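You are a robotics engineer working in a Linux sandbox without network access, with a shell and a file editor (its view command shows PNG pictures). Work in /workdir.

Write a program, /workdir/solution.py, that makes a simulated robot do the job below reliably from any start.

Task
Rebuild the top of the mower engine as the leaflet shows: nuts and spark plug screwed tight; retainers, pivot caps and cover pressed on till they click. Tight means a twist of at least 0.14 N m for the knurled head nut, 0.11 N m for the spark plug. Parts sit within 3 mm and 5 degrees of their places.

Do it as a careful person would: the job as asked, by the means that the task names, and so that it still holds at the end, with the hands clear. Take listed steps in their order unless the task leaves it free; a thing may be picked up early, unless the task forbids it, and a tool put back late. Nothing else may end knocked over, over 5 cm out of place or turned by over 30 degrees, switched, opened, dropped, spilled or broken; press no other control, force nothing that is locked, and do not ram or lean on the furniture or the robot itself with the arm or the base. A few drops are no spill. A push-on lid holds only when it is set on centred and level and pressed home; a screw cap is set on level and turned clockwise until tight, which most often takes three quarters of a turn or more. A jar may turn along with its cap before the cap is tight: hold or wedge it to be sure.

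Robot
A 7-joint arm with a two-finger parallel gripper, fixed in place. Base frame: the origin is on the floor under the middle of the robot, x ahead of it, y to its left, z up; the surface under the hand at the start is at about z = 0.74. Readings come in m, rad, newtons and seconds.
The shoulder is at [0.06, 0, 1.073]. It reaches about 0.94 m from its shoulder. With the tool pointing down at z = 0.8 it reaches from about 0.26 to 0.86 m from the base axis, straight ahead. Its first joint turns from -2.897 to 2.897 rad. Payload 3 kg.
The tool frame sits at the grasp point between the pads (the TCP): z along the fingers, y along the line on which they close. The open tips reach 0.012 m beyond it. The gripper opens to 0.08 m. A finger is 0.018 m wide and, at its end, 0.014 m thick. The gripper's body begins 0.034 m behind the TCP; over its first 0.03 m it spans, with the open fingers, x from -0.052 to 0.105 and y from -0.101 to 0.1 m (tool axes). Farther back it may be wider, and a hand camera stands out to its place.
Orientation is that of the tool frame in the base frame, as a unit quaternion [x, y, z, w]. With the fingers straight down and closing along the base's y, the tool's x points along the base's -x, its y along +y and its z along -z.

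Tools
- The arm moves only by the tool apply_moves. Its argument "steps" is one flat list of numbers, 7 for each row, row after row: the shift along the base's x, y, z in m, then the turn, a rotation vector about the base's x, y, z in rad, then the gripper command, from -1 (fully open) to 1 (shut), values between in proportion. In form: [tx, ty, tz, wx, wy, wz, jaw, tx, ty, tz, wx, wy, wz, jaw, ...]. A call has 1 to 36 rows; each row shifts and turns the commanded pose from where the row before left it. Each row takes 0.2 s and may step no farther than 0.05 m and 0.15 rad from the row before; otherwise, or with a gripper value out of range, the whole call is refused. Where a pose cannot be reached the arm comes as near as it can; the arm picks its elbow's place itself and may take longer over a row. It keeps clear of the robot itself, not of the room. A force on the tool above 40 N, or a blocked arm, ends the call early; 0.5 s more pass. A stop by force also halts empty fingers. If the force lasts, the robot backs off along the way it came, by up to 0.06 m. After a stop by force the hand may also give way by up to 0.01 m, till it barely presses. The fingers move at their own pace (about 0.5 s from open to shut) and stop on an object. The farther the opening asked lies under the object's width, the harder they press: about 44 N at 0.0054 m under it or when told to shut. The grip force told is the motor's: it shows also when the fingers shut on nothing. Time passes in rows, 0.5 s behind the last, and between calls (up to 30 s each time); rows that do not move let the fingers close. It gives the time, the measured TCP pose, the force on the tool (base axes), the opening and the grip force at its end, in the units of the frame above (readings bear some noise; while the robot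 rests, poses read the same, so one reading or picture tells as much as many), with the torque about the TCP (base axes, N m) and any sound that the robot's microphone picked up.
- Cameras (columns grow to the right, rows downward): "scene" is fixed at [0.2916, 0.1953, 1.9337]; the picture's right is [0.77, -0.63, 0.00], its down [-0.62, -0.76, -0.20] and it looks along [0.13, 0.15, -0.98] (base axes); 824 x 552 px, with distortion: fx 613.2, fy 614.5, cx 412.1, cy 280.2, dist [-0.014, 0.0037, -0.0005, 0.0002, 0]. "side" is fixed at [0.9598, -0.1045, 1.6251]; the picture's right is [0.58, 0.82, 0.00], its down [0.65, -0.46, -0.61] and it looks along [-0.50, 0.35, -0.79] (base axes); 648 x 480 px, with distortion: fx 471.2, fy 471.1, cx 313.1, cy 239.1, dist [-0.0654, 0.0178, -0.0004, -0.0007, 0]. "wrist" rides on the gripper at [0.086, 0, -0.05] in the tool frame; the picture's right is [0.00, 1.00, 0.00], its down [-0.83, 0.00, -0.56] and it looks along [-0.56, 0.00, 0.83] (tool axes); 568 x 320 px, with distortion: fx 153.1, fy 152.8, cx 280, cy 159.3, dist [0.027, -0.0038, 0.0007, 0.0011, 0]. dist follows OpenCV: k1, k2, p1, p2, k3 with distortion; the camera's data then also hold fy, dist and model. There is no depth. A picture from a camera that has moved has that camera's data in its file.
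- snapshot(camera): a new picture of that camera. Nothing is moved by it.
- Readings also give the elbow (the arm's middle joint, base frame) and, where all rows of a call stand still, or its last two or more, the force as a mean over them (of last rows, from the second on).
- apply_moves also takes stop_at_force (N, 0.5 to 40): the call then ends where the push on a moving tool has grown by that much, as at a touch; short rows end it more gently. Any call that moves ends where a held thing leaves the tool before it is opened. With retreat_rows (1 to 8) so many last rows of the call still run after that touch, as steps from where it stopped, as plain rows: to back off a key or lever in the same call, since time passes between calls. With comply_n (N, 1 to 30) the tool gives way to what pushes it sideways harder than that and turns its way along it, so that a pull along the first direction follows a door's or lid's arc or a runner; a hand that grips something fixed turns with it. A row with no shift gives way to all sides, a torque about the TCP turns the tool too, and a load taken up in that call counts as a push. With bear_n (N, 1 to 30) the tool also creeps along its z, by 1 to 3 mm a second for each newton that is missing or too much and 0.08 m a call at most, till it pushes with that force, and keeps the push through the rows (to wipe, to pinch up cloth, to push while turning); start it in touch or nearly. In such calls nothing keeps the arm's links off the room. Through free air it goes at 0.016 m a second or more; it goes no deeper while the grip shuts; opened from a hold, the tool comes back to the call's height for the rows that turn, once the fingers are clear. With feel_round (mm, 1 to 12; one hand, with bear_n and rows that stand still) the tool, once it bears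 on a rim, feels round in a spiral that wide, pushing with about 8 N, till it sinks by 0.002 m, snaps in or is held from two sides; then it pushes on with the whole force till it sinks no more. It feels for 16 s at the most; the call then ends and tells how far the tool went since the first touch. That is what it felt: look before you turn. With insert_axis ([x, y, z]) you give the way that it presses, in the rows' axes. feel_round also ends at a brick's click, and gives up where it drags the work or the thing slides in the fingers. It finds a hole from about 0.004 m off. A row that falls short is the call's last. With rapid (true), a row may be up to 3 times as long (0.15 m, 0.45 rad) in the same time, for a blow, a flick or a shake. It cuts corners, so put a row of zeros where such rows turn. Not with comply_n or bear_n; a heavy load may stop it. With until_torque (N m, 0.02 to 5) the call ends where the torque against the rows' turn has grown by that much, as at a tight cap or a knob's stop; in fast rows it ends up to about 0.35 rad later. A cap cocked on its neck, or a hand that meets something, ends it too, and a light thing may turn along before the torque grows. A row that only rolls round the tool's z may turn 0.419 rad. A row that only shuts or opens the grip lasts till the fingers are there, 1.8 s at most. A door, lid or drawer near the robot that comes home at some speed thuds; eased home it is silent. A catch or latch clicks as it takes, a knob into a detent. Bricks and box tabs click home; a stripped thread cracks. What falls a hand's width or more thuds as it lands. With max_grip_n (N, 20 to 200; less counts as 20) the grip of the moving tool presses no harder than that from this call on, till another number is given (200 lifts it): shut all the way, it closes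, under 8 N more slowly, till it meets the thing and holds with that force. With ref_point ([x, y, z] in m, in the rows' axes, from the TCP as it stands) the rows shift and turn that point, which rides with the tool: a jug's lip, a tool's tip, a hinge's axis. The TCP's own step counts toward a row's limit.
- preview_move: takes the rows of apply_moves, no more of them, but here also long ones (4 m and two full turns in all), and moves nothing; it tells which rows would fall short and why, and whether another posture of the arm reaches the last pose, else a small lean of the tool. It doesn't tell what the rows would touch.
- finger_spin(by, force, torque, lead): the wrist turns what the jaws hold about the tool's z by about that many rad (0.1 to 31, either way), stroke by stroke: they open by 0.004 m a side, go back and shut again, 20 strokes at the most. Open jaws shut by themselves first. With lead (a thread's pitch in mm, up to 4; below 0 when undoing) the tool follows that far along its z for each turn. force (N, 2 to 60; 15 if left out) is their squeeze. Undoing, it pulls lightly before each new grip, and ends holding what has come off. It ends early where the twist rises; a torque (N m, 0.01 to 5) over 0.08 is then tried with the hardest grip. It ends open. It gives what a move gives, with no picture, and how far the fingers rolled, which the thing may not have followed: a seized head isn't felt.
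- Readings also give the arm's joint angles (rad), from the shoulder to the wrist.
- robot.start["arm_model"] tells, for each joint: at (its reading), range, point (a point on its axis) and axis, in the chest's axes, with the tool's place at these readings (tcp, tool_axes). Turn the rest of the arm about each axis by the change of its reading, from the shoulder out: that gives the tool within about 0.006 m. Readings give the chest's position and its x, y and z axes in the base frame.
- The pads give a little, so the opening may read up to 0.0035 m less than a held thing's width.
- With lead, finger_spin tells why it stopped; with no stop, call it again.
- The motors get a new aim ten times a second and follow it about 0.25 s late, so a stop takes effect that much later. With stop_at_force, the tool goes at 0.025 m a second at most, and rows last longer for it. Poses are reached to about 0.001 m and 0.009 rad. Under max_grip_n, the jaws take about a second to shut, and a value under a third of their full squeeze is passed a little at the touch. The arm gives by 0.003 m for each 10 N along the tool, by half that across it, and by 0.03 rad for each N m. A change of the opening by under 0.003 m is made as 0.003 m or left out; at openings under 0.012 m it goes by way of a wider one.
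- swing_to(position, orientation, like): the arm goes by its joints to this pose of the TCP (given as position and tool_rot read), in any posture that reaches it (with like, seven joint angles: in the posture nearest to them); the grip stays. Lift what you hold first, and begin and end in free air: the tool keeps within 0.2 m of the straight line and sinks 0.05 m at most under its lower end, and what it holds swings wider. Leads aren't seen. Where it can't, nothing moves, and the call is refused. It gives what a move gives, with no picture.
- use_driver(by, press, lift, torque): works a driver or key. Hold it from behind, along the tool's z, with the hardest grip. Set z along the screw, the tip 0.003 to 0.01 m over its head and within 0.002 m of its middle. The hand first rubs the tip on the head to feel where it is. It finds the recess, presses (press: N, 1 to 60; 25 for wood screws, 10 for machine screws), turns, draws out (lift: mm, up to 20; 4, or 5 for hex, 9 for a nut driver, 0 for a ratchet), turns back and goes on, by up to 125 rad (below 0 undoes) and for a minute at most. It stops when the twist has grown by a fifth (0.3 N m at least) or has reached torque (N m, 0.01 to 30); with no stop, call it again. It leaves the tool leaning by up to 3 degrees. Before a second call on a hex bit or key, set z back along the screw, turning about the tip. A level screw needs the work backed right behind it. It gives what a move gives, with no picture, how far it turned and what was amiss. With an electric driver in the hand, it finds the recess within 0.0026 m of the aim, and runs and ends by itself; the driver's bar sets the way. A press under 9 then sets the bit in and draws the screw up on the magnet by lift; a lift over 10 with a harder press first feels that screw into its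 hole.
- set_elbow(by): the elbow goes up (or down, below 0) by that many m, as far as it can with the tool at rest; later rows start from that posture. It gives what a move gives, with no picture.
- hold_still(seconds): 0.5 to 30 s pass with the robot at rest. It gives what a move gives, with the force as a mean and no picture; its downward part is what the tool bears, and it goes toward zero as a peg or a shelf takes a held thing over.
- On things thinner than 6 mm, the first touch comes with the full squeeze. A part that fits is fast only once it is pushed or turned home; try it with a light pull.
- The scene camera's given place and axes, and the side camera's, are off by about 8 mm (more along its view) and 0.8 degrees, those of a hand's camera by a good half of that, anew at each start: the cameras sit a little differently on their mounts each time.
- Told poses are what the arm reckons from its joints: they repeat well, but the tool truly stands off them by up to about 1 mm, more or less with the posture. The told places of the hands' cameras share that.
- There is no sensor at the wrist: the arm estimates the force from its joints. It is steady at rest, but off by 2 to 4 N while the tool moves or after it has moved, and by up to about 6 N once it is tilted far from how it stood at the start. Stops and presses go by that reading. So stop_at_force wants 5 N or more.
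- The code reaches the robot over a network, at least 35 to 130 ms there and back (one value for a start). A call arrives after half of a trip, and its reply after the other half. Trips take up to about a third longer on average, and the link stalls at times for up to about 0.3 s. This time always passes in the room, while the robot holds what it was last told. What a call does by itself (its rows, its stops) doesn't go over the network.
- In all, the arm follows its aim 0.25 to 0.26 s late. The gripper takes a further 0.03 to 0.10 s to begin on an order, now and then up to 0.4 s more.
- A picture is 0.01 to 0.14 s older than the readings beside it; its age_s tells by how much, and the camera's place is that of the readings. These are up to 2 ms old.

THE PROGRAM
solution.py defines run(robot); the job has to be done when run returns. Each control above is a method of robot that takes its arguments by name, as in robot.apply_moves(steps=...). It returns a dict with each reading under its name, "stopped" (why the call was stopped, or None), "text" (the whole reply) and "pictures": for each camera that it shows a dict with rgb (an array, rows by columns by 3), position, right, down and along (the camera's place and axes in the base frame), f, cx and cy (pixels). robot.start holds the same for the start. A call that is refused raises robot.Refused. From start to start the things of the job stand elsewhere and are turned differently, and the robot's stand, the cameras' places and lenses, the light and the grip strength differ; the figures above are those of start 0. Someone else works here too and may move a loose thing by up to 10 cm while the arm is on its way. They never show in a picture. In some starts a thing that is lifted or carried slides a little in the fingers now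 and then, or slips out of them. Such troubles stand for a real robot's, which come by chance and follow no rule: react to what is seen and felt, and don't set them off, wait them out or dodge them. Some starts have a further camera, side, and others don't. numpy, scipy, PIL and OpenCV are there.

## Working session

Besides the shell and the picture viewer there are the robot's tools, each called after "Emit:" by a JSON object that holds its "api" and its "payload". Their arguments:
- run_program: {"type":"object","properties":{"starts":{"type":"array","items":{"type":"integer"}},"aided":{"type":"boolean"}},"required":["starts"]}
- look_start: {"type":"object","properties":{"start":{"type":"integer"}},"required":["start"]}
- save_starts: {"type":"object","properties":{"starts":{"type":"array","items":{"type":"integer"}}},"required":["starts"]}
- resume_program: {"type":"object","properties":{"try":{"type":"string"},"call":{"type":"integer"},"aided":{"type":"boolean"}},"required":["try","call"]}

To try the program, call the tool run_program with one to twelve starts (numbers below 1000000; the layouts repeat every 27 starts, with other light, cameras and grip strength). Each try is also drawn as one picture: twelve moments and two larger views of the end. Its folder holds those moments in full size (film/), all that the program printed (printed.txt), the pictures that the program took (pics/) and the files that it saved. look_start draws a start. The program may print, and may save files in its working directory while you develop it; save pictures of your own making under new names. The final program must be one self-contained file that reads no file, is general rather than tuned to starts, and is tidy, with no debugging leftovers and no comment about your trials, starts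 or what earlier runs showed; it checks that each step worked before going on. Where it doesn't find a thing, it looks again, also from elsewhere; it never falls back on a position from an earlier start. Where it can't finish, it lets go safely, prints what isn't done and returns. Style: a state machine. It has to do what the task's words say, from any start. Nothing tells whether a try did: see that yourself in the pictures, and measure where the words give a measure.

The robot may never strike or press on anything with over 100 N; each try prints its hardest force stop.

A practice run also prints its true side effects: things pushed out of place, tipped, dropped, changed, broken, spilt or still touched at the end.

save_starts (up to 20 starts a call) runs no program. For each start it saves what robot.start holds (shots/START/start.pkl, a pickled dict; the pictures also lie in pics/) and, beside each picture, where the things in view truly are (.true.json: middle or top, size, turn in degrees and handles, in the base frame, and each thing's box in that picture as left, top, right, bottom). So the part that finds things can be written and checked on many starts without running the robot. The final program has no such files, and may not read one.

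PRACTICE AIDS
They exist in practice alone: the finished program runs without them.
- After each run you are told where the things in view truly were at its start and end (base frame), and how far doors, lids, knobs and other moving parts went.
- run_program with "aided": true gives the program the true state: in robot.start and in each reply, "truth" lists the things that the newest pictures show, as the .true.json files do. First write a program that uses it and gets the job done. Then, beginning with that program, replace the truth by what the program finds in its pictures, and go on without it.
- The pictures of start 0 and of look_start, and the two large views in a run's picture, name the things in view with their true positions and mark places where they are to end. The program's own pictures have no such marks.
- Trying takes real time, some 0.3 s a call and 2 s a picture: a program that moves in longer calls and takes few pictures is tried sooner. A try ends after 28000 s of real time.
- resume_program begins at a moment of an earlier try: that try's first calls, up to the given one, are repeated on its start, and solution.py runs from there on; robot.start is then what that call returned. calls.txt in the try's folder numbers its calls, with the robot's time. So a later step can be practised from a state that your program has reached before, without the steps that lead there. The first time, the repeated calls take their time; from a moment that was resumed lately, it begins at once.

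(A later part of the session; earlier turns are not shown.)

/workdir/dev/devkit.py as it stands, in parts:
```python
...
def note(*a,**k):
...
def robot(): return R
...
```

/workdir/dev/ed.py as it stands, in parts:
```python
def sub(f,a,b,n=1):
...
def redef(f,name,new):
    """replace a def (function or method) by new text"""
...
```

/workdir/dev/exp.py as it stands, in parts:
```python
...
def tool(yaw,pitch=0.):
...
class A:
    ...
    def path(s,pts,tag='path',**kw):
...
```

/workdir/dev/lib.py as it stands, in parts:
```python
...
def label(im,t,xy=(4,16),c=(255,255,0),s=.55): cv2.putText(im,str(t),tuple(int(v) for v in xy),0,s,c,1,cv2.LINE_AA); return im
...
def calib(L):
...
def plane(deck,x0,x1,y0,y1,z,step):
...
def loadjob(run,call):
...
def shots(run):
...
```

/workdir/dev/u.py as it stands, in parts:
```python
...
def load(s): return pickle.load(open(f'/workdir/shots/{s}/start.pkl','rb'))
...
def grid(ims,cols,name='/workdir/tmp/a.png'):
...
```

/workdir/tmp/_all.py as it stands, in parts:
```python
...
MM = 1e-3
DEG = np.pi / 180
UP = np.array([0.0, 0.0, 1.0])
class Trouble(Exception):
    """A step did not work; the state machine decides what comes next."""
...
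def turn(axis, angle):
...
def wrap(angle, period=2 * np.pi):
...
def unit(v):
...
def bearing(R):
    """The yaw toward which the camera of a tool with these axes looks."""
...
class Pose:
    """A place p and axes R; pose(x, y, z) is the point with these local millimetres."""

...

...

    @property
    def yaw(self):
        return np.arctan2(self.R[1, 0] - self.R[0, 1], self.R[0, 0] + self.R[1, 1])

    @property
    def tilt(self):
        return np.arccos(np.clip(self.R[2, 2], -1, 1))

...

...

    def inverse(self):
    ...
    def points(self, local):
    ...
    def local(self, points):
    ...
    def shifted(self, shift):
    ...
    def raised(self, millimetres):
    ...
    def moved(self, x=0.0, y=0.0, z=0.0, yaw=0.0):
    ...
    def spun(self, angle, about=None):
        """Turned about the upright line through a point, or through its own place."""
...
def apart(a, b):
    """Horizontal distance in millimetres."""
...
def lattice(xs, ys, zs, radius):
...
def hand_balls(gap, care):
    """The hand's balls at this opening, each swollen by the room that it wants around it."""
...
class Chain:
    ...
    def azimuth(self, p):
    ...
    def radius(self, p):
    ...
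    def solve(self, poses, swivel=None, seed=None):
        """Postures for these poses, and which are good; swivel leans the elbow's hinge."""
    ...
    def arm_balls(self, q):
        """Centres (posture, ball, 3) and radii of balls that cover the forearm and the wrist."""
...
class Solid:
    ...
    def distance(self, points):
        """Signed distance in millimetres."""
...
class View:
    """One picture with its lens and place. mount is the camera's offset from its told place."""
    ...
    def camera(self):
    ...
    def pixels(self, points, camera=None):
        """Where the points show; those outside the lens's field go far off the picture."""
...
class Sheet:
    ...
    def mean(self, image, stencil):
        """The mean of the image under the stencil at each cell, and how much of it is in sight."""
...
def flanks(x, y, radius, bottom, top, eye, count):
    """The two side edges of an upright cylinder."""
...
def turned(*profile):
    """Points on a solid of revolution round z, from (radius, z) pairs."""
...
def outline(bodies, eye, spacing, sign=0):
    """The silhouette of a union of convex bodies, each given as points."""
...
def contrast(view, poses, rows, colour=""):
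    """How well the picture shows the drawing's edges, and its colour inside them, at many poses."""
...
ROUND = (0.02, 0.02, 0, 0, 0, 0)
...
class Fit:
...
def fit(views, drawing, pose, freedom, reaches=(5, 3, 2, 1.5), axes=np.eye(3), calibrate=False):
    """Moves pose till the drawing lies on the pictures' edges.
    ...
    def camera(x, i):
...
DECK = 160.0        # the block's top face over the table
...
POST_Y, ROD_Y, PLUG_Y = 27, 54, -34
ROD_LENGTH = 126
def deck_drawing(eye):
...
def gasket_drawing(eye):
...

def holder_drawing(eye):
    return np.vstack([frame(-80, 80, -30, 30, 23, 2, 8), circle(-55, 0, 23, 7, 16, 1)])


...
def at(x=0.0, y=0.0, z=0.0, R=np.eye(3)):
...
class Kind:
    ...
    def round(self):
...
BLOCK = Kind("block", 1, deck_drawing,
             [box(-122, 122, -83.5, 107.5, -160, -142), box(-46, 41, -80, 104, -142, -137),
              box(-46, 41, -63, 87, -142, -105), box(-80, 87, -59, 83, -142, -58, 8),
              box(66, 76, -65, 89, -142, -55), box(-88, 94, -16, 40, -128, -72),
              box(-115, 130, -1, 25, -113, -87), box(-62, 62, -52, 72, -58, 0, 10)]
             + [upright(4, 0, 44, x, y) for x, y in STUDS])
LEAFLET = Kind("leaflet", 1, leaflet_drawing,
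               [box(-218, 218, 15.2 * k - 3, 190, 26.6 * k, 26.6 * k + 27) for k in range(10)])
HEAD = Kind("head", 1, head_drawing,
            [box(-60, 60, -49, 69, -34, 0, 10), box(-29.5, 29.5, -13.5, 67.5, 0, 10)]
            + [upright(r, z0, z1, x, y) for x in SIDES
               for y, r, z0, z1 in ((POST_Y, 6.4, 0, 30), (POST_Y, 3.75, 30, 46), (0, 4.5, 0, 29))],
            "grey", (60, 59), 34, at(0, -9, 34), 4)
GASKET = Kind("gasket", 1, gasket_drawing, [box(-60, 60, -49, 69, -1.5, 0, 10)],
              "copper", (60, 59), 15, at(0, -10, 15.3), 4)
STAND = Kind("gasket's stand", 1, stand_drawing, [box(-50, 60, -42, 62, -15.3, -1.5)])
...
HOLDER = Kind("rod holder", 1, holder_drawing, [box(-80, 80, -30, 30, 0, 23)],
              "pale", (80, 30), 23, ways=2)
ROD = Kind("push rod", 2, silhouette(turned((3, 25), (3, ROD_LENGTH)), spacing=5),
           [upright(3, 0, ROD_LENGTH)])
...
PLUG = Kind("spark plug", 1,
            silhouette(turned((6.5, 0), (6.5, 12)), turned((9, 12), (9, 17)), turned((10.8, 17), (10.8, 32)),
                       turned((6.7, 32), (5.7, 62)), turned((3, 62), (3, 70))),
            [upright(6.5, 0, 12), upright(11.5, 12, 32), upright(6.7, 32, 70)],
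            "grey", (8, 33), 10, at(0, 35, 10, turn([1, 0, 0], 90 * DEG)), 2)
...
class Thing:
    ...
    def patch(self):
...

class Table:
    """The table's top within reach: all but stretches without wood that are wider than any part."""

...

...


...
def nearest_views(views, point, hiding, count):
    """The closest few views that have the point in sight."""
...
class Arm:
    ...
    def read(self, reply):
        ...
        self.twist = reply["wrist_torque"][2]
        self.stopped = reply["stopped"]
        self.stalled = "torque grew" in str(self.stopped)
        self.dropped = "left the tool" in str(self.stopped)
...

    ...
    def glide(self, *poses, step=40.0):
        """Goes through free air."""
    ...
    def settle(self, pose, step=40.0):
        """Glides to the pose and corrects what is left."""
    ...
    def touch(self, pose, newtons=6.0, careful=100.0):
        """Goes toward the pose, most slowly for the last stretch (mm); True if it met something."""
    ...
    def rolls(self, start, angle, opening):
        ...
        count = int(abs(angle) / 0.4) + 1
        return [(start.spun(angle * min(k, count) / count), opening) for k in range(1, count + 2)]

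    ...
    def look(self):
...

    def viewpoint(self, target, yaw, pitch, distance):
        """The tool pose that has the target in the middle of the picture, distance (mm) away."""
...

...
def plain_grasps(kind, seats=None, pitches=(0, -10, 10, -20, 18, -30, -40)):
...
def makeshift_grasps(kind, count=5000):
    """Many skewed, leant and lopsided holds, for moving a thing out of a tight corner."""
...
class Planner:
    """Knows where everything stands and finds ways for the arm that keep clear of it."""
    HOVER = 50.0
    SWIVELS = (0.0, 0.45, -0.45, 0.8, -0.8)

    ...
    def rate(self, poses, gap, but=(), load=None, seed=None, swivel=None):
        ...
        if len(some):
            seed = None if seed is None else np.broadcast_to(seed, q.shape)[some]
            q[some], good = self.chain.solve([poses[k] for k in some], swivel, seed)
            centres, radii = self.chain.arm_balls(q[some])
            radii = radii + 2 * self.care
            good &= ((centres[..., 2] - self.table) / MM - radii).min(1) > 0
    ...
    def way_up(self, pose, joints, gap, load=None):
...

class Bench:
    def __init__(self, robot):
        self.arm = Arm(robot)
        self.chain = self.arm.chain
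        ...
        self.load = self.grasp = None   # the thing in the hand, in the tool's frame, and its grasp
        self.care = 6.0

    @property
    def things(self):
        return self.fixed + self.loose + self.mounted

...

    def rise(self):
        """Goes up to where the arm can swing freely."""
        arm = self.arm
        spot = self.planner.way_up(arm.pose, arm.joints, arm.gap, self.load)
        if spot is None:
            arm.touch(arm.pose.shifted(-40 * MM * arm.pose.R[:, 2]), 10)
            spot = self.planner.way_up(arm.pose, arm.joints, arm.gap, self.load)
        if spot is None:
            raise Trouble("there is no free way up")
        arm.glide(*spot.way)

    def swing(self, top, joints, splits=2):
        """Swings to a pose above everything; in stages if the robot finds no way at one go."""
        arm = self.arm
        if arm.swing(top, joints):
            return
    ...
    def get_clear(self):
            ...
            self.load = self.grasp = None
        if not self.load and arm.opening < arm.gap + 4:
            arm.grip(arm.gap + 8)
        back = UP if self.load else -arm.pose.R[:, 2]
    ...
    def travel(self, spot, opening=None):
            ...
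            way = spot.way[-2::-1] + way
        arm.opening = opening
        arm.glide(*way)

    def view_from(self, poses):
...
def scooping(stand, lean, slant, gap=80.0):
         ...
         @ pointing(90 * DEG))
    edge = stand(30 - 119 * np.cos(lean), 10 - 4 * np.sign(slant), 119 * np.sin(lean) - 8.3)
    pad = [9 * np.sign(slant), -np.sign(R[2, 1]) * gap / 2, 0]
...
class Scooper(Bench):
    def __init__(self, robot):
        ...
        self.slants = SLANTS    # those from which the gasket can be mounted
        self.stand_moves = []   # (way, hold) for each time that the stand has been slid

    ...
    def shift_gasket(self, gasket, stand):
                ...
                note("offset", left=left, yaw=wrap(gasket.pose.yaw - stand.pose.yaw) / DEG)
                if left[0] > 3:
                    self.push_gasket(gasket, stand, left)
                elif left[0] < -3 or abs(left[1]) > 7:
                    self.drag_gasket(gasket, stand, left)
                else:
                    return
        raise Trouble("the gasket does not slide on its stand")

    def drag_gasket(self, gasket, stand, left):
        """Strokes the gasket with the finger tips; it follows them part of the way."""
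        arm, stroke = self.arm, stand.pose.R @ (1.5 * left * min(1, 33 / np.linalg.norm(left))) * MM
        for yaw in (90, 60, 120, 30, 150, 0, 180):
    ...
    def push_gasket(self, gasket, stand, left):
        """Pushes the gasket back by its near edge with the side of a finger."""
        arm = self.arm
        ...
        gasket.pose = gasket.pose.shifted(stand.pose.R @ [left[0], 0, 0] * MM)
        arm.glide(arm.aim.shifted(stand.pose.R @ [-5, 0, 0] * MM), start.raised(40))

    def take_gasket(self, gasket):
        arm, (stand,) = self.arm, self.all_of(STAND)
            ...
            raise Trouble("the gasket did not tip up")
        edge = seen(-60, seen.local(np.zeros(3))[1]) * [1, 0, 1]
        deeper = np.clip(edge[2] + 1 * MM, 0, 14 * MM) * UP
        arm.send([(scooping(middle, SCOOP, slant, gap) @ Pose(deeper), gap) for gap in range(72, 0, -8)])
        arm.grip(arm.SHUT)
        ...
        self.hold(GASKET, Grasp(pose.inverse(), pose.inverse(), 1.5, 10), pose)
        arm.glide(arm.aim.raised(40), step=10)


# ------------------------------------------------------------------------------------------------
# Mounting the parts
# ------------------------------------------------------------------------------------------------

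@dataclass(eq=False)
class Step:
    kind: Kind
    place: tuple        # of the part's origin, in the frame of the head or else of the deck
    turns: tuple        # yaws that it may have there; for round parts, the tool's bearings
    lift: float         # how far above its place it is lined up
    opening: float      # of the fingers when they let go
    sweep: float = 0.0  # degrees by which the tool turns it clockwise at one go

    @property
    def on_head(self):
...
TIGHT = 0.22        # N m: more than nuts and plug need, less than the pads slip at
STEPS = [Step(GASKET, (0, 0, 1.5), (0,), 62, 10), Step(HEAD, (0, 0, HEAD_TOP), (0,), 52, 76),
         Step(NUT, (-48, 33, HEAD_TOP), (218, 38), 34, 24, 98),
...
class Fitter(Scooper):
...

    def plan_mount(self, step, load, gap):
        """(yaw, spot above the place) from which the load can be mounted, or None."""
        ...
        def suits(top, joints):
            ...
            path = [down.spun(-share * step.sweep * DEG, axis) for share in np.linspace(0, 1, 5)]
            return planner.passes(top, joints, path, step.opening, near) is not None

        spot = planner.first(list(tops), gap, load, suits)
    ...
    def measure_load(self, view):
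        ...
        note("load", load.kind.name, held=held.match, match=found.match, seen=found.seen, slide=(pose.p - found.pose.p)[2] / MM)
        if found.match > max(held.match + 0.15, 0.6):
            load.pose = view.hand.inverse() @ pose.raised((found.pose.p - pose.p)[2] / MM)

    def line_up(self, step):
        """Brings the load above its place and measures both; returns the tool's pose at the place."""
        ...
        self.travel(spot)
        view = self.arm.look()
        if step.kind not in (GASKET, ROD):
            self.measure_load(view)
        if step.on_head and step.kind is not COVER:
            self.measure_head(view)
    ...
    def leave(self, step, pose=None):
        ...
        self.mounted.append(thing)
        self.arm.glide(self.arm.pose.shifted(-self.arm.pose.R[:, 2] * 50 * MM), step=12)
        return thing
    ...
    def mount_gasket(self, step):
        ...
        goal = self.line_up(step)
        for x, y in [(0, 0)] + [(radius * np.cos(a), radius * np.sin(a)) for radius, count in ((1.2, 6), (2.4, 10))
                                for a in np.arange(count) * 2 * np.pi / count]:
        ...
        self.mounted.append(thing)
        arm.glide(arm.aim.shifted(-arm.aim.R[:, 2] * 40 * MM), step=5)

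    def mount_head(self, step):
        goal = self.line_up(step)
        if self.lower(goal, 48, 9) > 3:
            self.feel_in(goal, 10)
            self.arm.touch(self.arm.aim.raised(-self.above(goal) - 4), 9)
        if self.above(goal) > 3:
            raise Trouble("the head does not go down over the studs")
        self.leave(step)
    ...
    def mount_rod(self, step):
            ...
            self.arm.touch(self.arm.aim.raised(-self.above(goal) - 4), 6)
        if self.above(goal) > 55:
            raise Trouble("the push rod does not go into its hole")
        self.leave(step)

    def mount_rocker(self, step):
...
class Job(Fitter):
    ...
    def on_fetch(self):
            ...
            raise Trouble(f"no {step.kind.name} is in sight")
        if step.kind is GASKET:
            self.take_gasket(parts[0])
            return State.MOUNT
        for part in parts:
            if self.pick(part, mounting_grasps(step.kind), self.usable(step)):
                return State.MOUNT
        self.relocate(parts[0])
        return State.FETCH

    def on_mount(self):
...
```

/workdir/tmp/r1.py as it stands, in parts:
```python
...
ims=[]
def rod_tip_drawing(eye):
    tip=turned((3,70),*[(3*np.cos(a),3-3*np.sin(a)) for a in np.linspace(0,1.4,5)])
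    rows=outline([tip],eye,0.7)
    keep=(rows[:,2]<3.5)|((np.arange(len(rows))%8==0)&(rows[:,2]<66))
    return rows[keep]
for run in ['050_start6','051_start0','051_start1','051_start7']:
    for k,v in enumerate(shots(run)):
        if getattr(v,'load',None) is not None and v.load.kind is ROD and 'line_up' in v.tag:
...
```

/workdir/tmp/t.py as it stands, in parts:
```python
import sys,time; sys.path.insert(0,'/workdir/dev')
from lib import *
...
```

View /workdir/tmp/a.png

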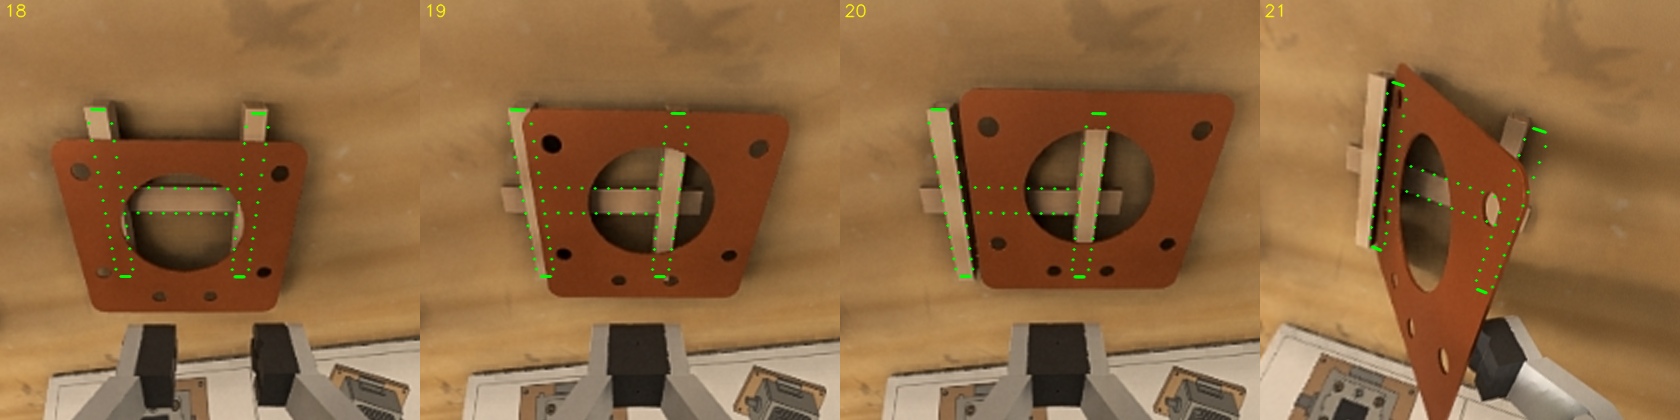

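```bash
cd /workdir; cp -r src tmp/src_051; cat > tmp/e1.py <<'E'
import sys; sys.path.insert(0,'/workdir/dev')
from ed import *
sub('g','''        self.stopped = reply["stopped"]
''','''        self.stopped = reply["stopped"] or any("out of reach" in name for name in reply)
''')
sub('g','for k in range(1, count + 2)]','for k in range(count + 2)]')
sub('g','''    def viewpoint(''','''    def overview(self):
        return View(self.robot.snapshot(camera="scene")["pictures"]["scene"])

    def viewpoint(''')
sub('h','''            seed = None if seed is None else np.broadcast_to(seed, q.shape)[some]
            q[some], good = self.chain.solve([poses[k] for k in some], swivel, seed)
''','''            seed = None if seed is None else np.broadcast_to(seed, q.shape)[some]
            q[some], good = self.chain.solve([poses[k] for k in some], swivel, seed)
            good &= abs(q[some, 2]) < (self.MOST_TWIST if seed is None else np.pi)
''')
sub('h','''    SWIVELS =''','''    MOST_TWIST = 1.25   # of the upper arm, in a posture that is chosen freely
    SWIVELS =''')
sub('i','''        self.care = 6.0

    @property
    def things''','''        self.care = 6.0
        self.way_back = []              # the poses through which the hand last came down

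    @property
    def things''')
sub('i','''class Bench:
''','''class Bench:
    way_back = (); scenes = ()  # DEVONLY
''')
redef('i','rise','''
    def rise(self):
        """Goes up to where the arm can swing freely, if need be by feeling back the way it came."""
        arm = self.arm
        for pose in [arm.aim, *self.way_back]:
            if pose is not arm.aim and arm.touch(pose, 12, 0):
                break
            spot = self.planner.way_up(arm.pose, arm.joints, arm.gap, self.load)
            if spot:
                arm.glide(*spot.way)
            if spot or pose in self.way_back[-1:]:
                self.way_back = []
                return
        raise Trouble("there is no free way up")
''')
sub('i','''        if not self.load and arm.opening < arm.gap + 4:
''','''        if not self.load and arm.reply["grip_force"] > 3:
''')
sub('i','''        arm.opening = opening
        arm.glide(*way)
''','''        arm.opening, self.way_back = opening, [spot.pose, *spot.way]
        arm.glide(*way)
''')
# gasket
sub('ik','10 - 4 * np.sign(slant)','10 - 8 * np.sign(slant)')
sub('ik','''        edge = seen(-60, seen.local(np.zeros(3))[1]) * [1, 0, 1]
        deeper = np.clip(edge[2] + 1 * MM, 0, 14 * MM) * UP
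''','''        inward = unit(seen.R[:, 0] * [1, 0, 1])
        deeper = np.clip(seen(-60, 10) @ inward + 1 * MM, 0, 14 * MM) * inward
''')
sub('ik','(1.5 * left * min(1, 33 / np.linalg.norm(left)))','(1.2 * left * min(1, 42 / np.linalg.norm(left)))')
sub('ik','''                if left[0] > 3:
                    self.push_gasket(gasket, stand, left)
                elif left[0] < -3 or abs(left[1]) > 7:
                    self.drag_gasket(gasket, stand, left)
                else:
                    return
''','''                if abs(left[0]) < 3.5 and abs(left[1]) < 7:
                    return
                if left[0] < 3.5 or not self.push_gasket(gasket, stand, left):
                    self.drag_gasket(gasket, stand, left)
''')
sub('ik','''with the side of a finger."""''','''with the side of a finger, if that can be reached."""''')
sub('ik','''        if spot is None:
            raise Trouble("the gasket is out of reach")
        self.travel(spot, arm.SHUT)
        arm.settle(start.raised(8))''','''        if spot is None:
            return False
        self.travel(spot, arm.SHUT)
        arm.settle(start.raised(8))''')
sub('ik','''[-5, 0, 0] * MM), start.raised(40))
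''','''[-5, 0, 0] * MM), start.raised(40))
        return True
''')
sub('ik','''        self.stand_moves = []''','''        self.scenes = [self.arm.overview()]     # pictures of the room's camera
        self.stand_moves = []''')
sub('ik','''        arm.glide(arm.aim.raised(40), step=10)
''','''        arm.glide(arm.aim.raised(40), step=10)
        self.scenes = [*self.scenes, arm.overview()]

    def measure_held_gasket(self):
        """The hand's camera sees the held gasket edge on, so the room's camera measures it."""
        view, hand = self.arm.overview(), self.arm.pose
        aimed = max((aim_at_deck(scene, self.deck) for scene in self.scenes), key=lambda found: found.match)
        view.mount, pose = aimed.mount, hand @ self.load.pose
        poses = [pose.moved(x, y).spun(angle * DEG, hand.p) for x in np.arange(-4.5, 10, 1.5)
                 for y in np.arange(-4.5, 5, 1.5) for angle in range(-12, 13)]
        rows = gasket_drawing(pose.local(view.camera.p))
        found = fit([view], gasket_drawing, poses[np.argmax(contrast(view, poses, rows, GASKET.colour))],
                    (0.003, 0.003, 0.0003, 0, 0, 0.03), (2, 1.5, 1.5))
        note("held gasket", aimed=aimed.match, match=found.match, at=pose.local(found.pose.p), turn=wrap(found.pose.yaw - pose.yaw) / DEG, steep=unit(view.camera.p - pose.p)[2])
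        if aimed.match > 0.65 and found.match > 0.65 and unit(view.camera.p - pose.p)[2] > 0.45:
            self.load.pose = hand.inverse() @ found.pose
''')
sub('f','''class Table:''','''def aim_at_deck(view, deck):
    """The Fit whose mount makes the room's camera see the deck where it is known to be."""
    view.mount = np.zeros(6)
    poses = [deck.shifted(shift * MM) for shift in lattice(*[np.arange(-45, 46, 1.5)] * 2, (0,), 0)[:, :3]]
    seen = poses[np.argmax(contrast(view, poses, deck_drawing(deck.local(view.camera.p))))]
    view.mount[3:] = np.cross(*unit(view.told.local([seen.p, deck.p])))
    return fit([view], deck_drawing, deck, np.zeros(6), (2, 1.5, 1.5), calibrate=True)


class Table:''')
sub('e','''def holder_drawing''','''def rod_tip_drawing(eye):
    arc = np.linspace(0, 1.4, 5)
    rows = outline([turned((3, 70), *zip(3 * np.cos(arc), 3 - 3 * np.sin(arc)))], eye, 0.7)
    return rows[(rows[:, 2] < 3.5) | (rows[:, 2] < 40) & (np.arange(len(rows)) % 6 == 0)]


def holder_drawing''')
# skills
sub('j','''    @property
    def on_head''','''    @property
    def retreat(self):
        """How far the fingers draw back after they have let go."""
        return {GASKET: 22, PLUG: 32}.get(self.kind, 50)

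    @property
    def on_head''')
sub('j','''            return planner.passes(top, joints, path, step.opening, near) is not None
''','''            path.append(path[-1] @ at(z=-step.retreat))
            return planner.passes(top, joints, path, step.opening, near) is not None
''')
sub('j','self.arm.glide(self.arm.pose.shifted(-self.arm.pose.R[:, 2] * 50 * MM), step=12)','self.arm.glide(self.arm.pose @ at(z=-step.retreat), step=12)')
sub('j','''        if found.match > max(held.match + 0.15, 0.6):''','''        if found.match > max(held.match + 0.15, 0.45):''')
sub('j','''    def line_up(''','''    def measure_rod(self, view):
        """Finds the held rod's tip; the rod stands partly off the pads' middle, partly it leans."""
        pose = view.hand @ self.load.pose
        poses = [pose.shifted(shift * MM) for shift in lattice(*[np.arange(-10, 10.1, 0.8)] * 2, (0,), 0)[:, :3]]
        best = poses[np.argmax(contrast(view, poses, rod_tip_drawing(pose.local(view.camera.p))))]
        found = fit([view], rod_tip_drawing, best, ROUND, (1.5, 1.5))
        note("rod tip", match=found.match, shift=(found.pose.p - pose.p) @ view.hand.R / MM)
        if found.match > 0.7:
            lean = turn(np.cross(found.pose.p - pose.p, UP), 0.5 / (ROD_LENGTH * MM))
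            self.load.pose = view.hand.inverse() @ Pose(found.pose.p, lean @ pose.R)

    def line_up(''')
sub('j','''        view = self.arm.look()
        if step.kind not in (GASKET, ROD):
            self.measure_load(view)
''','''        if step.kind is GASKET:
            self.measure_held_gasket()
            return self.tool_at(step, self.load, yaw)
        view = self.arm.look()
        if step.kind is ROD:
            self.measure_rod(view)
        else:
            self.measure_load(view)
''')
sub('j','''(0,), 62, 10)''','''(0,), 60, 10)''')
sub('j','''((1.2, 6), (2.4, 10))''','''((1.2, 6), (2.4, 10), (3.6, 14))''')
sub('j','''        arm.glide(arm.aim.shifted(-arm.aim.R[:, 2] * 40 * MM), step=5)''','''        arm.glide(arm.aim @ at(z=-step.retreat), step=4)''')
sub('j','''        if self.lower(goal, 48, 9) > 3:
''','''        if self.lower(goal, 48, 9) > 12:
''')
sub('j','''        if self.above(goal) > 3:
            raise Trouble("the head''','''        if self.above(goal) > 12:
            raise Trouble("the head''')
sub('j','''        if self.above(goal) > 55:
            raise''','''        if self.above(goal) > 55:
            slid = max(self.above(goal) - (ROD_LENGTH - 30.5), 0) % 10
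            self.load.pose = self.load.pose.moved(z=-slid)
            raise''')
E
python tmp/e1.py && python tmp/t.py | cut -c1-200
cat > tmp/r2.py <<'E'
import sys; sys.path.insert(0,'/workdir/dev')
from lib import *
job=loadjob('045_start2',112)
for run in ['050_start6','051_start0','051_start1','051_start7']:
    for k,v in enumerate(shots(run)):
        if getattr(v,'load',None) is not None and v.load.kind is ROD and 'line_up' in v.tag:
            job.load=v.load; job.measure_rod(v)
E
python tmp/r2.py
```

```text
0 slant 15  ['cover'] mount True [-6.] [ 1.2  0.6 -0.   1.8 -1.4  1.7  0.9] 0.2s
1 slant 0 (array([ 30., -90.,   0.]), 0, array([-35., -38.,   1.])) ['head', 'cover'] mount True [-6.] [ 0.8  0.9 -0.   1.4 -1.   2.2  0.9] 0.6s
2 slant 0 (array([  0., -90.,   0.]), 0, array([-35., -38.,   1.])) ['head', 'cover'] mount True [-6.] [ 0.4  0.9 -0.   1.4 -1.3  1.9  0.8] 0.4s
3 slant 0  [] mount True [-6.] [ 1.3  0.8 -0.   1.5 -1.2  1.9  0.8] 0.2s
4 slant 15  ['rocker'] mount True [-6.] [ 1.4  0.5 -0.   2.1 -1.3  1.8  1. ] 0.3s
5 slant 0  ['cover'] mount True [-6.] [ 0.3  0.8 -0.   1.6 -1.4  1.8  0.8] 0.2s
6 slant 0  ['rocker'] mount True [-6.] [ 1.3  0.5 -0.   2.  -1.1  1.9  1. ] 0.2s
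7 slant 0 (array([ -0., -90.,   0.]), 0, array([-35., -38.,   1.])) ['head'] mount True [-6.] [ 1.5  0.8 -0.   1.6 -1.   2.1  0.9] 0.4s
8 the gasket cannot be scooped up
9 slant 0  [] mount True [-6.] [ 0.5  0.4 -0.   2.3 -1.1  1.8  1.1] 0.2s
10 slant 0  [] mount True [-6.] [-0.1  0.2 -0.   2.6 -1.7  1.5  1.2] 0.2s
11 slant 0  [] mount True [-6.] [ 1.1  0.8 -0.   1.5 -1.3  1.8  0.8] 0.2s
12 slant 0 (array([ 30., -90.,   0.]), 0, array([-35., -38.,   1.])) ['head', 'cover'] mount True [-6.] [ 0.4  0.8 -0.   1.5 -1.3  1.8  0.8] 0.5s
13 slant 0 (array([  3., -49.,   0.]), 20, array([-35., -38.,   1.])) ['head', 'rocker'] mount True [-6.] [ 1.4  1.  -0.   1.2 -1.2  2.1  0.7] 0.7s
14 slant 0 (array([ -0., -50.,   0.]), 0, array([-35., -38.,   1.])) ['head', 'rocker'] mount True [-6.] [ 1.3  0.8 -0.   1.5 -1.2  1.9  0.8] 0.3s
15 slant 0  [] mount True [-6.] [ 1.4  0.6 -0.   1.9 -1.1  1.9  1. ] 0.2s
16 slant 15  ['rocker'] mount True [-6.] [ 1.4  0.6 -0.   1.8 -1.3  1.8  0.9] 0.2s
17 slant 0  ['cover'] mount True [-6.] [ 1.3  0.8 -0.   1.5 -1.2  1.9  0.8] 0.2s
18 slant 0 (array([  0., -50.,   0.]), 0, array([-35., -38.,   1.])) ['rocker'] mount True [-6.] [ 0.3  0.6 -0.   1.8 -1.3  1.8  0.9] 0.3s
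19 slant 0  [] mount True [-6.] [-0.3  0.5 -0.   2.  -1.2  1.8  1. ] 0.2s
20 slant 0  ['rocker'] mount True [-6.] [ 1.2  0.5 -0.   2.1 -1.2  1.8  1. ] 0.2s
21 slant 0  ['rocker'] mount True [-6.] [ 1.2  0.6 -0.   1.9 -1.3  1.8  1. ] 0.2s
22 slant 0  ['head'] mount True [-6.] [ 1.5  0.8 -0.   1.6 -1.   2.1  0.9] 0.2s
23 slant 15  [] mount True [-6.] [ 1.4  0.6 -0.   1.8 -1.3  1.8  0.9] 0.3s
24 slant 0  [] mount True [-6.] [ 1.4  0.8 -0.   1.6 -1.1  2.   0.9] 0.2s
25 slant 0 (array([  3., -89.,   0.]), 20, array([-35., -38.,   1.])) ['head'] mount True [-6.] [ 1.   0.9 -0.   1.3 -0.8  2.3  1. ] 0.7s
26 slant 0  ['rocker'] mount True [-6.] [ 1.2  0.8 -0.   1.6 -1.2  1.9  0.9] 0.2s
rod tip match=0.79 shift=(-13.7,0.22,0.00)
rod tip match=0.91 shift=(-10.2,0.20,-0.06)
rod tip match=1.00 shift=(-3.7,-0.94,0.01)
rod tip match=0.83 shift=(-10.9,-0.10,-0.01)
rod tip match=1.00 shift=(-4.4,-0.68,0.02)
rod tip match=1.00 shift=(-1.60,-0.49,-0.01)
rod tip match=1.00 shift=(-5.7,-0.41,1.00)
rod tip match=0.96 shift=(-1.54,-0.19,0.27)
rod tip match=0.75 shift=(-2.7,0.65,0.00)
rod tip match=0.92 shift=(-6.9,0.49,0.03)
rod tip match=0.75 shift=(-6.9,-0.11,0.01)
rod tip match=1.00 shift=(-4.7,0.86,0.01)
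rod tip match=1.00 shift=(-1.47,0.28,0.01)
rod tip match=0.91 shift=(-5.4,-0.11,0.03)
rod tip match=0.96 shift=(-2.7,-0.89,0.02)
```

```bash
cd /workdir; cat > tmp/e2.py <<'E'
import sys; sys.path.insert(0,'/workdir/dev')
from ed import *
sub('j','''        best = poses[np.argmax(contrast(view, poses, rod_tip_drawing(pose.local(view.camera.p))))]
        found = fit([view], rod_tip_drawing, best, ROUND, (1.5, 1.5))
''','''        eye = pose.local(view.camera.p)
        score = contrast(view, poses, rod_tip_drawing(eye)) - contrast(view, poses, flanks(0, 0, 3, -22, -6, eye, 6)) / 2
        found = fit([view], rod_tip_drawing, poses[np.argmax(score)], ROUND, (1.5, 1.5))
''')
E
python tmp/e2.py; python tmp/r2.py; cat > tmp/t8.py <<'E'
import sys,time; sys.path.insert(0,'/workdir/dev')
from lib import *
job=loadjob('045_start2',112); job.chain.effort=0
L=8
deck,m=calib(L); T=things(L); g=[t for t in T if t.kind is GASKET][0]; job.level=deck(z=-DECK)[2]
stand=Thing(STAND,g.pose)
job.deck=deck; job.fixed=[t for t in T if t.kind in (BLOCK,LEAFLET,HOLDER)]+[stand]; job.loose=[t for t in T if t not in job.fixed]; job.mounted=[]; job.load=None
print(deck.p,deck.yaw/DEG,deck.local(g.pose.p))
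for s in (0,15,22,30):
    load=scooped(s*DEG); tool=job.tool_at(STEPS[0],load,0)
    q,good=job.chain.solve([tool.raised(60),tool.raised(18),tool,tool.raised(18)@at(z=-22),tool@at(z=-22)],0.0); print(s,q[:,3].round(2),good,bool(job.plan_mount(STEPS[0],load,1.5)))
E
python tmp/t8.py
```

```text
rod tip match=0.91 shift=(-3.2,0.25,0.00)
rod tip match=0.95 shift=(-10.4,0.21,-0.06)
rod tip match=1.00 shift=(-3.6,-0.93,0.01)
rod tip match=1.00 shift=(-10.5,-0.05,-0.01)
rod tip match=1.00 shift=(-4.3,-0.68,0.02)
rod tip match=1.00 shift=(-1.65,-0.57,-0.01)
rod tip match=1.00 shift=(-5.7,-0.40,1.00)
rod tip match=1.00 shift=(-1.52,-0.28,0.26)
rod tip match=0.71 shift=(-2.6,0.58,0.00)
rod tip match=0.92 shift=(-6.9,0.49,0.03)
rod tip match=1.00 shift=(-4.4,-0.16,0.01)
rod tip match=1.00 shift=(-4.7,0.89,0.01)
rod tip match=1.00 shift=(-1.47,0.30,0.01)
rod tip match=1.00 shift=(-5.0,-0.15,0.03)
rod tip match=1.00 shift=(-2.6,-0.86,0.02)
[0.43667931 0.40042784 0.89982889] -90.11318249723882 [-254.59525672   52.2156659  -144.7       ]
0 [0.6 0.6 0.6 0.6 0.6] [False False False False False] False
15 [0.91 0.83 0.79 0.42 0.51] [ True  True  True False False] False
22 [1.12 1.06 1.04 0.91 0.87] [ True  True  True  True  True] True
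30 [1.31 1.26 1.24 1.17 1.14] [ True  True  True  True  True] True
```

```bash
cd /workdir; cat > tmp/e3.py <<'E'
import sys; sys.path.insert(0,'/workdir/dev')
from ed import *
sub('j','''    @property
    def retreat(self):
        """How far the fingers draw back after they have let go."""
        return {GASKET: 22, PLUG: 32}.get(self.kind, 50)

''','')
sub('j','''    def plan_mount(''','''    def retreat(self, step, tool):
        """Where the tool draws back to after it has let go."""
        if step.kind is GASKET:
            return tool.shifted(self.deck.R @ [-18, -18, 0] * MM)
        return tool @ at(z=-32 if step.kind is PLUG else -50)

    def plan_mount(''')
sub('j','path.append(path[-1] @ at(z=-step.retreat))','path.append(self.retreat(step, path[-1]))')
sub('j','self.arm.glide(self.arm.pose @ at(z=-step.retreat), step=12)','self.arm.glide(self.retreat(step, self.arm.pose), step=12)')
sub('j','arm.glide(arm.aim @ at(z=-step.retreat), step=4)','arm.glide(self.retreat(step, arm.aim), step=4)')
sub('j','''        if found.match > 0.7:
            lean''','''        if found.match > 0.6:
            lean''')
E
python tmp/e3.py; python tmp/t.py | grep -v "slant 0" | cut -c1-200
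cat > dev/hard.py <<'E'
import sys,time; sys.path.insert(0,'/workdir/dev')
from lib import *
job=loadjob('045_start2',112)
def setup(L):
    deck,m=calib(L); T=things(L); job.level=deck(z=-DECK)[2]; job.chain.effort=0
    g=[t for t in T if t.kind is GASKET][0]
    job.deck=deck; job.fixed=[t for t in T if t.kind in (BLOCK,LEAFLET,HOLDER)]+[Thing(STAND,g.pose)]; job.loose=[t for t in T if t not in job.fixed and t is not g]; job.mounted=[]; job.load=None
    for h in job.all_of(HOLDER): job.loose+=[Thing(ROD,h.pose.moved(x,0,5)) for x in ROD_SLOTS]
    return job
if __name__=='__main__':
  for L in map(int,sys.argv[1:]):
    setup(L); deck=job.deck
    ahead=[Thing(HEAD,deck.raised(HEAD_TOP)),Thing(PLUG,deck.moved(0,PLUG_Y,HEAD_TOP-12))]
    rods=job.all_of(ROD)
    for t in job.loose:
        if t.kind is ROD: continue
        job.chain.effort=0; t0=time.time()
        def ok(things,choice,care=6.0):
            job.chain.effort=0
            try: return int(bool(job.plan_pick(t,choice,planner=Planner(job.chain,job.level,things,care))))
            except Trouble: return 'E'
        if t.kind is not HEAD and ok(job.fixed+ahead+rods,plain_grasps(t.kind))==1: continue
        if t.kind is HEAD and ok(job.fixed+rods,plain_grasps(t.kind))==1: continue
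        mk=makeshift_grasps(t.kind)
        print(L,t.kind.name,deck.local(t.patch.p)[:2].round(),'yaw %.0f'%(wrap(t.patch.yaw-deck.yaw)/DEG),'r %.2f'%job.chain.radius(t.pose.p),'az %.0f'%(wrap(job.chain.azimuth(t.pose.p)-deck.yaw)/DEG),'plain/no head',ok(job.fixed+rods,plain_grasps(t.kind)),'mk6',ok(job.fixed+rods,mk),'mk2.5',ok(job.fixed+rods,mk,2.5),'norods+head',ok(job.fixed+ahead,plain_grasps(t.kind)),ok(job.fixed+ahead,mk,2.5),'%.0fs'%(time.time()-t0),flush=True)
E
(python dev/hard.py $(seq 0 13) > tmp/h1.txt & python dev/hard.py $(seq 14 26) > tmp/h2.txt; wait); cat tmp/h1.txt tmp/h2.txt
```

```text
0 slant 15  ['cover'] mount True [-6.] [ 1.2  0.6 -0.   1.8 -1.4  1.7  0.9] 0.2s
4 slant 15  ['rocker'] mount True [-6.] [ 1.4  0.5 -0.   2.1 -1.3  1.8  1. ] 0.3s
8 slant 15 (array([  9., -45.,   0.]), 60, array([-35., -40.,   0.])) ['head', 'cover', 'rocker'] mount True [-6.] [ 1.4  1.2 -0.5  0.9 -0.7  2.2  0.6] 1.5s
16 slant 15  ['rocker'] mount True [-6.] [ 1.4  0.6 -0.   1.8 -1.3  1.8  0.9] 0.2s
23 slant 15  [] mount True [-6.] [ 1.4  0.6 -0.   1.8 -1.3  1.8  0.9] 0.3s
0 retainer [ 19. 133.] yaw 45 r 0.73 az 88 plain/no head 1 mk6 1 mk2.5 1 norods+head 0 0 4s
3 retainer [-13. 164.] yaw 45 r 0.76 az 94 plain/no head 1 mk6 1 mk2.5 1 norods+head 0 0 5s
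4 spark plug [-39. 153.] yaw 32 r 0.68 az 98 plain/no head 0 mk6 1 mk2.5 1 norods+head 0 1 4s
5 spark plug [ -26. -100.] yaw 92 r 0.53 az 86 plain/no head 0 mk6 1 mk2.5 1 norods+head 0 1 28s
5 pivot cap [105. 132.] yaw 90 r 0.79 az 75 plain/no head 0 mk6 0 mk2.5 0 norods+head 0 0 33s
5 retainer [178. 120.] yaw 90 r 0.80 az 70 plain/no head 0 mk6 1 mk2.5 1 norods+head 0 1 3s
11 rocker [-22. 149.] yaw 96 r 0.79 az 87 plain/no head 0 mk6 0 mk2.5 0 norods+head 0 0 8s
12 spark plug [307. 165.] yaw -89 r 0.88 az 64 plain/no head 0 mk6 0 mk2.5 0 norods+head 0 0 13s
16 pivot cap [-13. 152.] yaw 45 r 0.71 az 98 plain/no head 0 mk6 1 mk2.5 1 norods+head 0 1 8s
17 pivot cap [141.   0.] yaw 45 r 0.60 az 80 plain/no head 0 mk6 0 mk2.5 0 norods+head 0 0 21s
18 spark plug [126. 145.] yaw 9 r 0.79 az 74 plain/no head 1 mk6 1 mk2.5 1 norods+head 0 1 5s
18 pivot cap [435. 126.] yaw 90 r 0.88 az 53 plain/no head 0 mk6 0 mk2.5 1 norods+head 1 1 12s
18 retainer [150.  35.] yaw 90 r 0.66 az 68 plain/no head 0 mk6 0 mk2.5 0 norods+head 0 0 5s
21 spark plug [341. 112.] yaw 65 r 0.77 az 61 plain/no head 0 mk6 1 mk2.5 1 norods+head 1 1 2s
25 rocker [ 14. 238.] yaw 154 r 0.68 az 115 plain/no head 1 mk6 1 mk2.5 1 norods+head 0 1 2s
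25 pivot cap [155. -22.] yaw 90 r 0.38 az 112 plain/no head 0 mk6 1 mk2.5 1 norods+head 1 1 20s
```

```bash
cd /workdir; cat > tmp/h3.py <<'E'
import sys,time; sys.path.insert(0,'/workdir/dev')
from hard import *
ims=[]
for L,name,xy in ((5,'pivot cap',(105,132)),(11,'rocker',(-22,149)),(12,'spark plug',(307,165)),(17,'pivot cap',(141,0)),(18,'retainer',(150,35))):
    job=setup(L); deck=job.deck
    t=min([t for t in job.loose if t.kind.name==name],key=lambda t:apart(t.patch.p,deck(*xy)))
    _,V=survey(L)
    near=nearest_views(V,t.patch.p,[],3)
    v=min(V,key=lambda v:apart(v.camera.p,t.patch.p))
    pts=plane(deck,xy[0]-200,xy[0]+200,xy[1]-200,xy[1]+200,-DECK+8,1.1)
    im=u8(cv2.remap(v.rgb,v.pixels(pts).astype(np.float32),None,cv2.INTER_CUBIC)); ims.append(label(im,f'L{L} {name}'))
    mk=makeshift_grasps(t.kind,20000); things_=job.fixed+job.all_of(ROD)
    pl=Planner(job.chain,job.level,things_,2.5)
    poses=[t.pose@g.tool for g in mk]; job.chain.effort=0
    spare,q=pl.rate(poses,[g.opening for g in mk],swivel=0.0)
    _,good=job.chain.solve(poses[:3000],0.0)
    print('L',L,name,'reachable share',good.mean(),'leaflet',job.all_of(LEAFLET)[0].pose.local(t.patch.p).round(),'holder',job.all_of(HOLDER)[0].pose.local(t.patch.p).round())
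    for k in np.argsort(-spare)[:3]:
        P=poses[k]; B=hand_balls(mk[k].opening,2.5); C=P.points(B[:,:3]); A,r=job.chain.arm_balls(q[k][None])
        worst=sorted([(round((s.distance(C)-B[:,3]).min(),1),th.kind.name,i,B[np.argmin(s.distance(C)-B[:,3])].round().tolist()) for th in things_ for i,s in enumerate(th.solids)])[:2]
        wa=sorted([(round((s.distance(A[0])-r-5).min(),1),th.kind.name,i) for th in things_ for i,s in enumerate(th.solids)])[0]
        print('  ',round(spare[k],1),'bearing %.0f'%(wrap(bearing(P.R)-deck.yaw)/DEG),'z',(deck.R.T@P.R[:,2]).round(2),'q4 %.2f'%q[k,3],worst,wa)
grid(ims,5)
E
python tmp/h3.py
```

```text
L 5 pivot cap reachable share 0.4563333333333333 leaflet [525.  53.   0.] holder [-214.   80.    0.]
   -2.4 bearing -151 z [-0.29  0.04 -0.96] q4 0.64 [(np.float64(-2.4), 'block', 0, [-9.0, 26.0, 12.0, 2.0]), (np.float64(2.3), 'block', 3, [-52.0, 22.0, -40.0, 2.0])] (np.float64(-0.7), 'block', 9)
   -3.6 bearing -162 z [-0.31  0.07 -0.95] q4 0.73 [(np.float64(-3.6), 'block', 0, [-4.0, 21.0, 1.0, 6.0]), (np.float64(-2.4), 'block', 6, [-14.0, 88.0, -52.0, 18.0])] (np.float64(-1.0), 'block', 9)
   -3.7 bearing -172 z [-0.35  0.09 -0.93] q4 0.68 [(np.float64(-3.7), 'block', 6, [-14.0, 88.0, -52.0, 18.0]), (np.float64(-3.2), 'block', 0, [-4.0, 23.0, 1.0, 6.0])] (np.float64(4.3), 'block', 9)
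L 11 rocker reachable share 0.478 leaflet [227. -37.   0.] holder [-150. -107.    0.]
   -10.2 bearing -91 z [-0.01  0.07 -1.  ] q4 0.00 [(np.float64(-10.2), 'leaflet', 3, [93.0, 0.0, -61.0, 26.0]), (np.float64(-10.0), 'leaflet', 2, [93.0, 0.0, -61.0, 26.0])] (np.float64(610.5), 'block', 11)
   -11.3 bearing -92 z [ 0.01  0.16 -0.99] q4 0.00 [(np.float64(-11.3), 'leaflet', 3, [93.0, 0.0, -61.0, 26.0]), (np.float64(-8.1), 'leaflet', 2, [93.0, 0.0, -61.0, 26.0])] (np.float64(610.5), 'block', 11)
   -11.6 bearing -92 z [ 0.03  0.23 -0.97] q4 0.00 [(np.float64(-11.6), 'leaflet', 3, [93.0, 0.0, -61.0, 26.0]), (np.float64(-10.5), 'block', 3, [-42.0, 12.0, -80.0, 14.0])] (np.float64(610.5), 'block', 11)
L 12 spark plug reachable share 0.005 leaflet [ 477. -160.    0.] holder [46. 44.  0.]
   -10.0 bearing 91 z [ 0.05 -0.09 -0.99] q4 0.00 [(np.float64(-10.0), 'push rod', 0, [45.0, -8.0, -72.0, 22.0]), (np.float64(-4.2), 'push rod', 0, [70.0, 8.0, -95.0, 22.0])] (np.float64(608.3), 'block', 10)
   -10.0 bearing 16 z [-0.21 -0.02 -0.98] q4 0.00 [(np.float64(-10.0), 'rod holder', 0, [4.0, -22.0, 7.0, 6.0]), (np.float64(-2.0), 'push rod', 0, [45.0, -8.0, -95.0, 22.0])] (np.float64(608.3), 'block', 10)
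   -10.0 bearing -90 z [-0.05 -0.05 -1.  ] q4 0.00 [(np.float64(-10.0), 'push rod', 0, [-42.0, 12.0, -80.0, 14.0]), (np.float64(-2.4), 'rod holder', 0, [-9.0, 40.0, 12.0, 2.0])] (np.float64(608.3), 'block', 10)
L 17 pivot cap reachable share 0.851 leaflet [ 491. -223.    0.] holder [-133.   -9.    0.]
   -0.1 bearing -35 z [-0.51  0.16 -0.85] q4 1.91 [(np.float64(-0.1), 'block', 0, [9.0, -19.0, 12.0, 2.0]), (np.float64(0.2), 'rod holder', 0, [-52.0, 22.0, -40.0, 2.0])] (np.float64(53.8), 'block', 10)
   -0.1 bearing 28 z [-0.52 -0.1  -0.85] q4 1.72 [(np.float64(-0.1), 'rod holder', 0, [-52.0, -22.0, -40.0, 2.0]), (np.float64(0.1), 'block', 0, [9.0, 24.0, 12.0, 2.0])] (np.float64(59.9), 'block', 9)
   -0.3 bearing -32 z [-0.46  0.36 -0.81] q4 1.99 [(np.float64(-0.3), 'block', 0, [9.0, -24.0, 12.0, 2.0]), (np.float64(2.0), 'rod holder', 0, [-52.0, 22.0, -40.0, 2.0])] (np.float64(60.8), 'block', 10)
L 18 retainer reachable share 0.8466666666666667 leaflet [ 411. -207.    0.] holder [-126.  -17.    0.]
   -0.3 bearing 41 z [-0.35 -0.3  -0.89] q4 1.15 [(np.float64(-0.3), 'block', 0, [9.0, 29.0, 12.0, 2.0]), (np.float64(-0.1), 'block', 3, [93.0, 0.0, -61.0, 26.0])] (np.float64(32.5), 'block', 9)
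   -0.8 bearing 38 z [-0.41 -0.3  -0.86] q4 1.08 [(np.float64(-0.8), 'rod holder', 0, [-52.0, -22.0, -40.0, 2.0]), (np.float64(1.0), 'block', 0, [9.0, 28.0, 12.0, 2.0])] (np.float64(47.5), 'block', 9)
   -1.8 bearing -20 z [-0.48  0.17 -0.86] q4 1.60 [(np.float64(-1.8), 'block', 3, [93.0, 0.0, -61.0, 26.0]), (np.float64(-0.4), 'rod holder', 0, [-52.0, 22.0, -40.0, 2.0])] (np.float64(53.4), 'block', 9)
```

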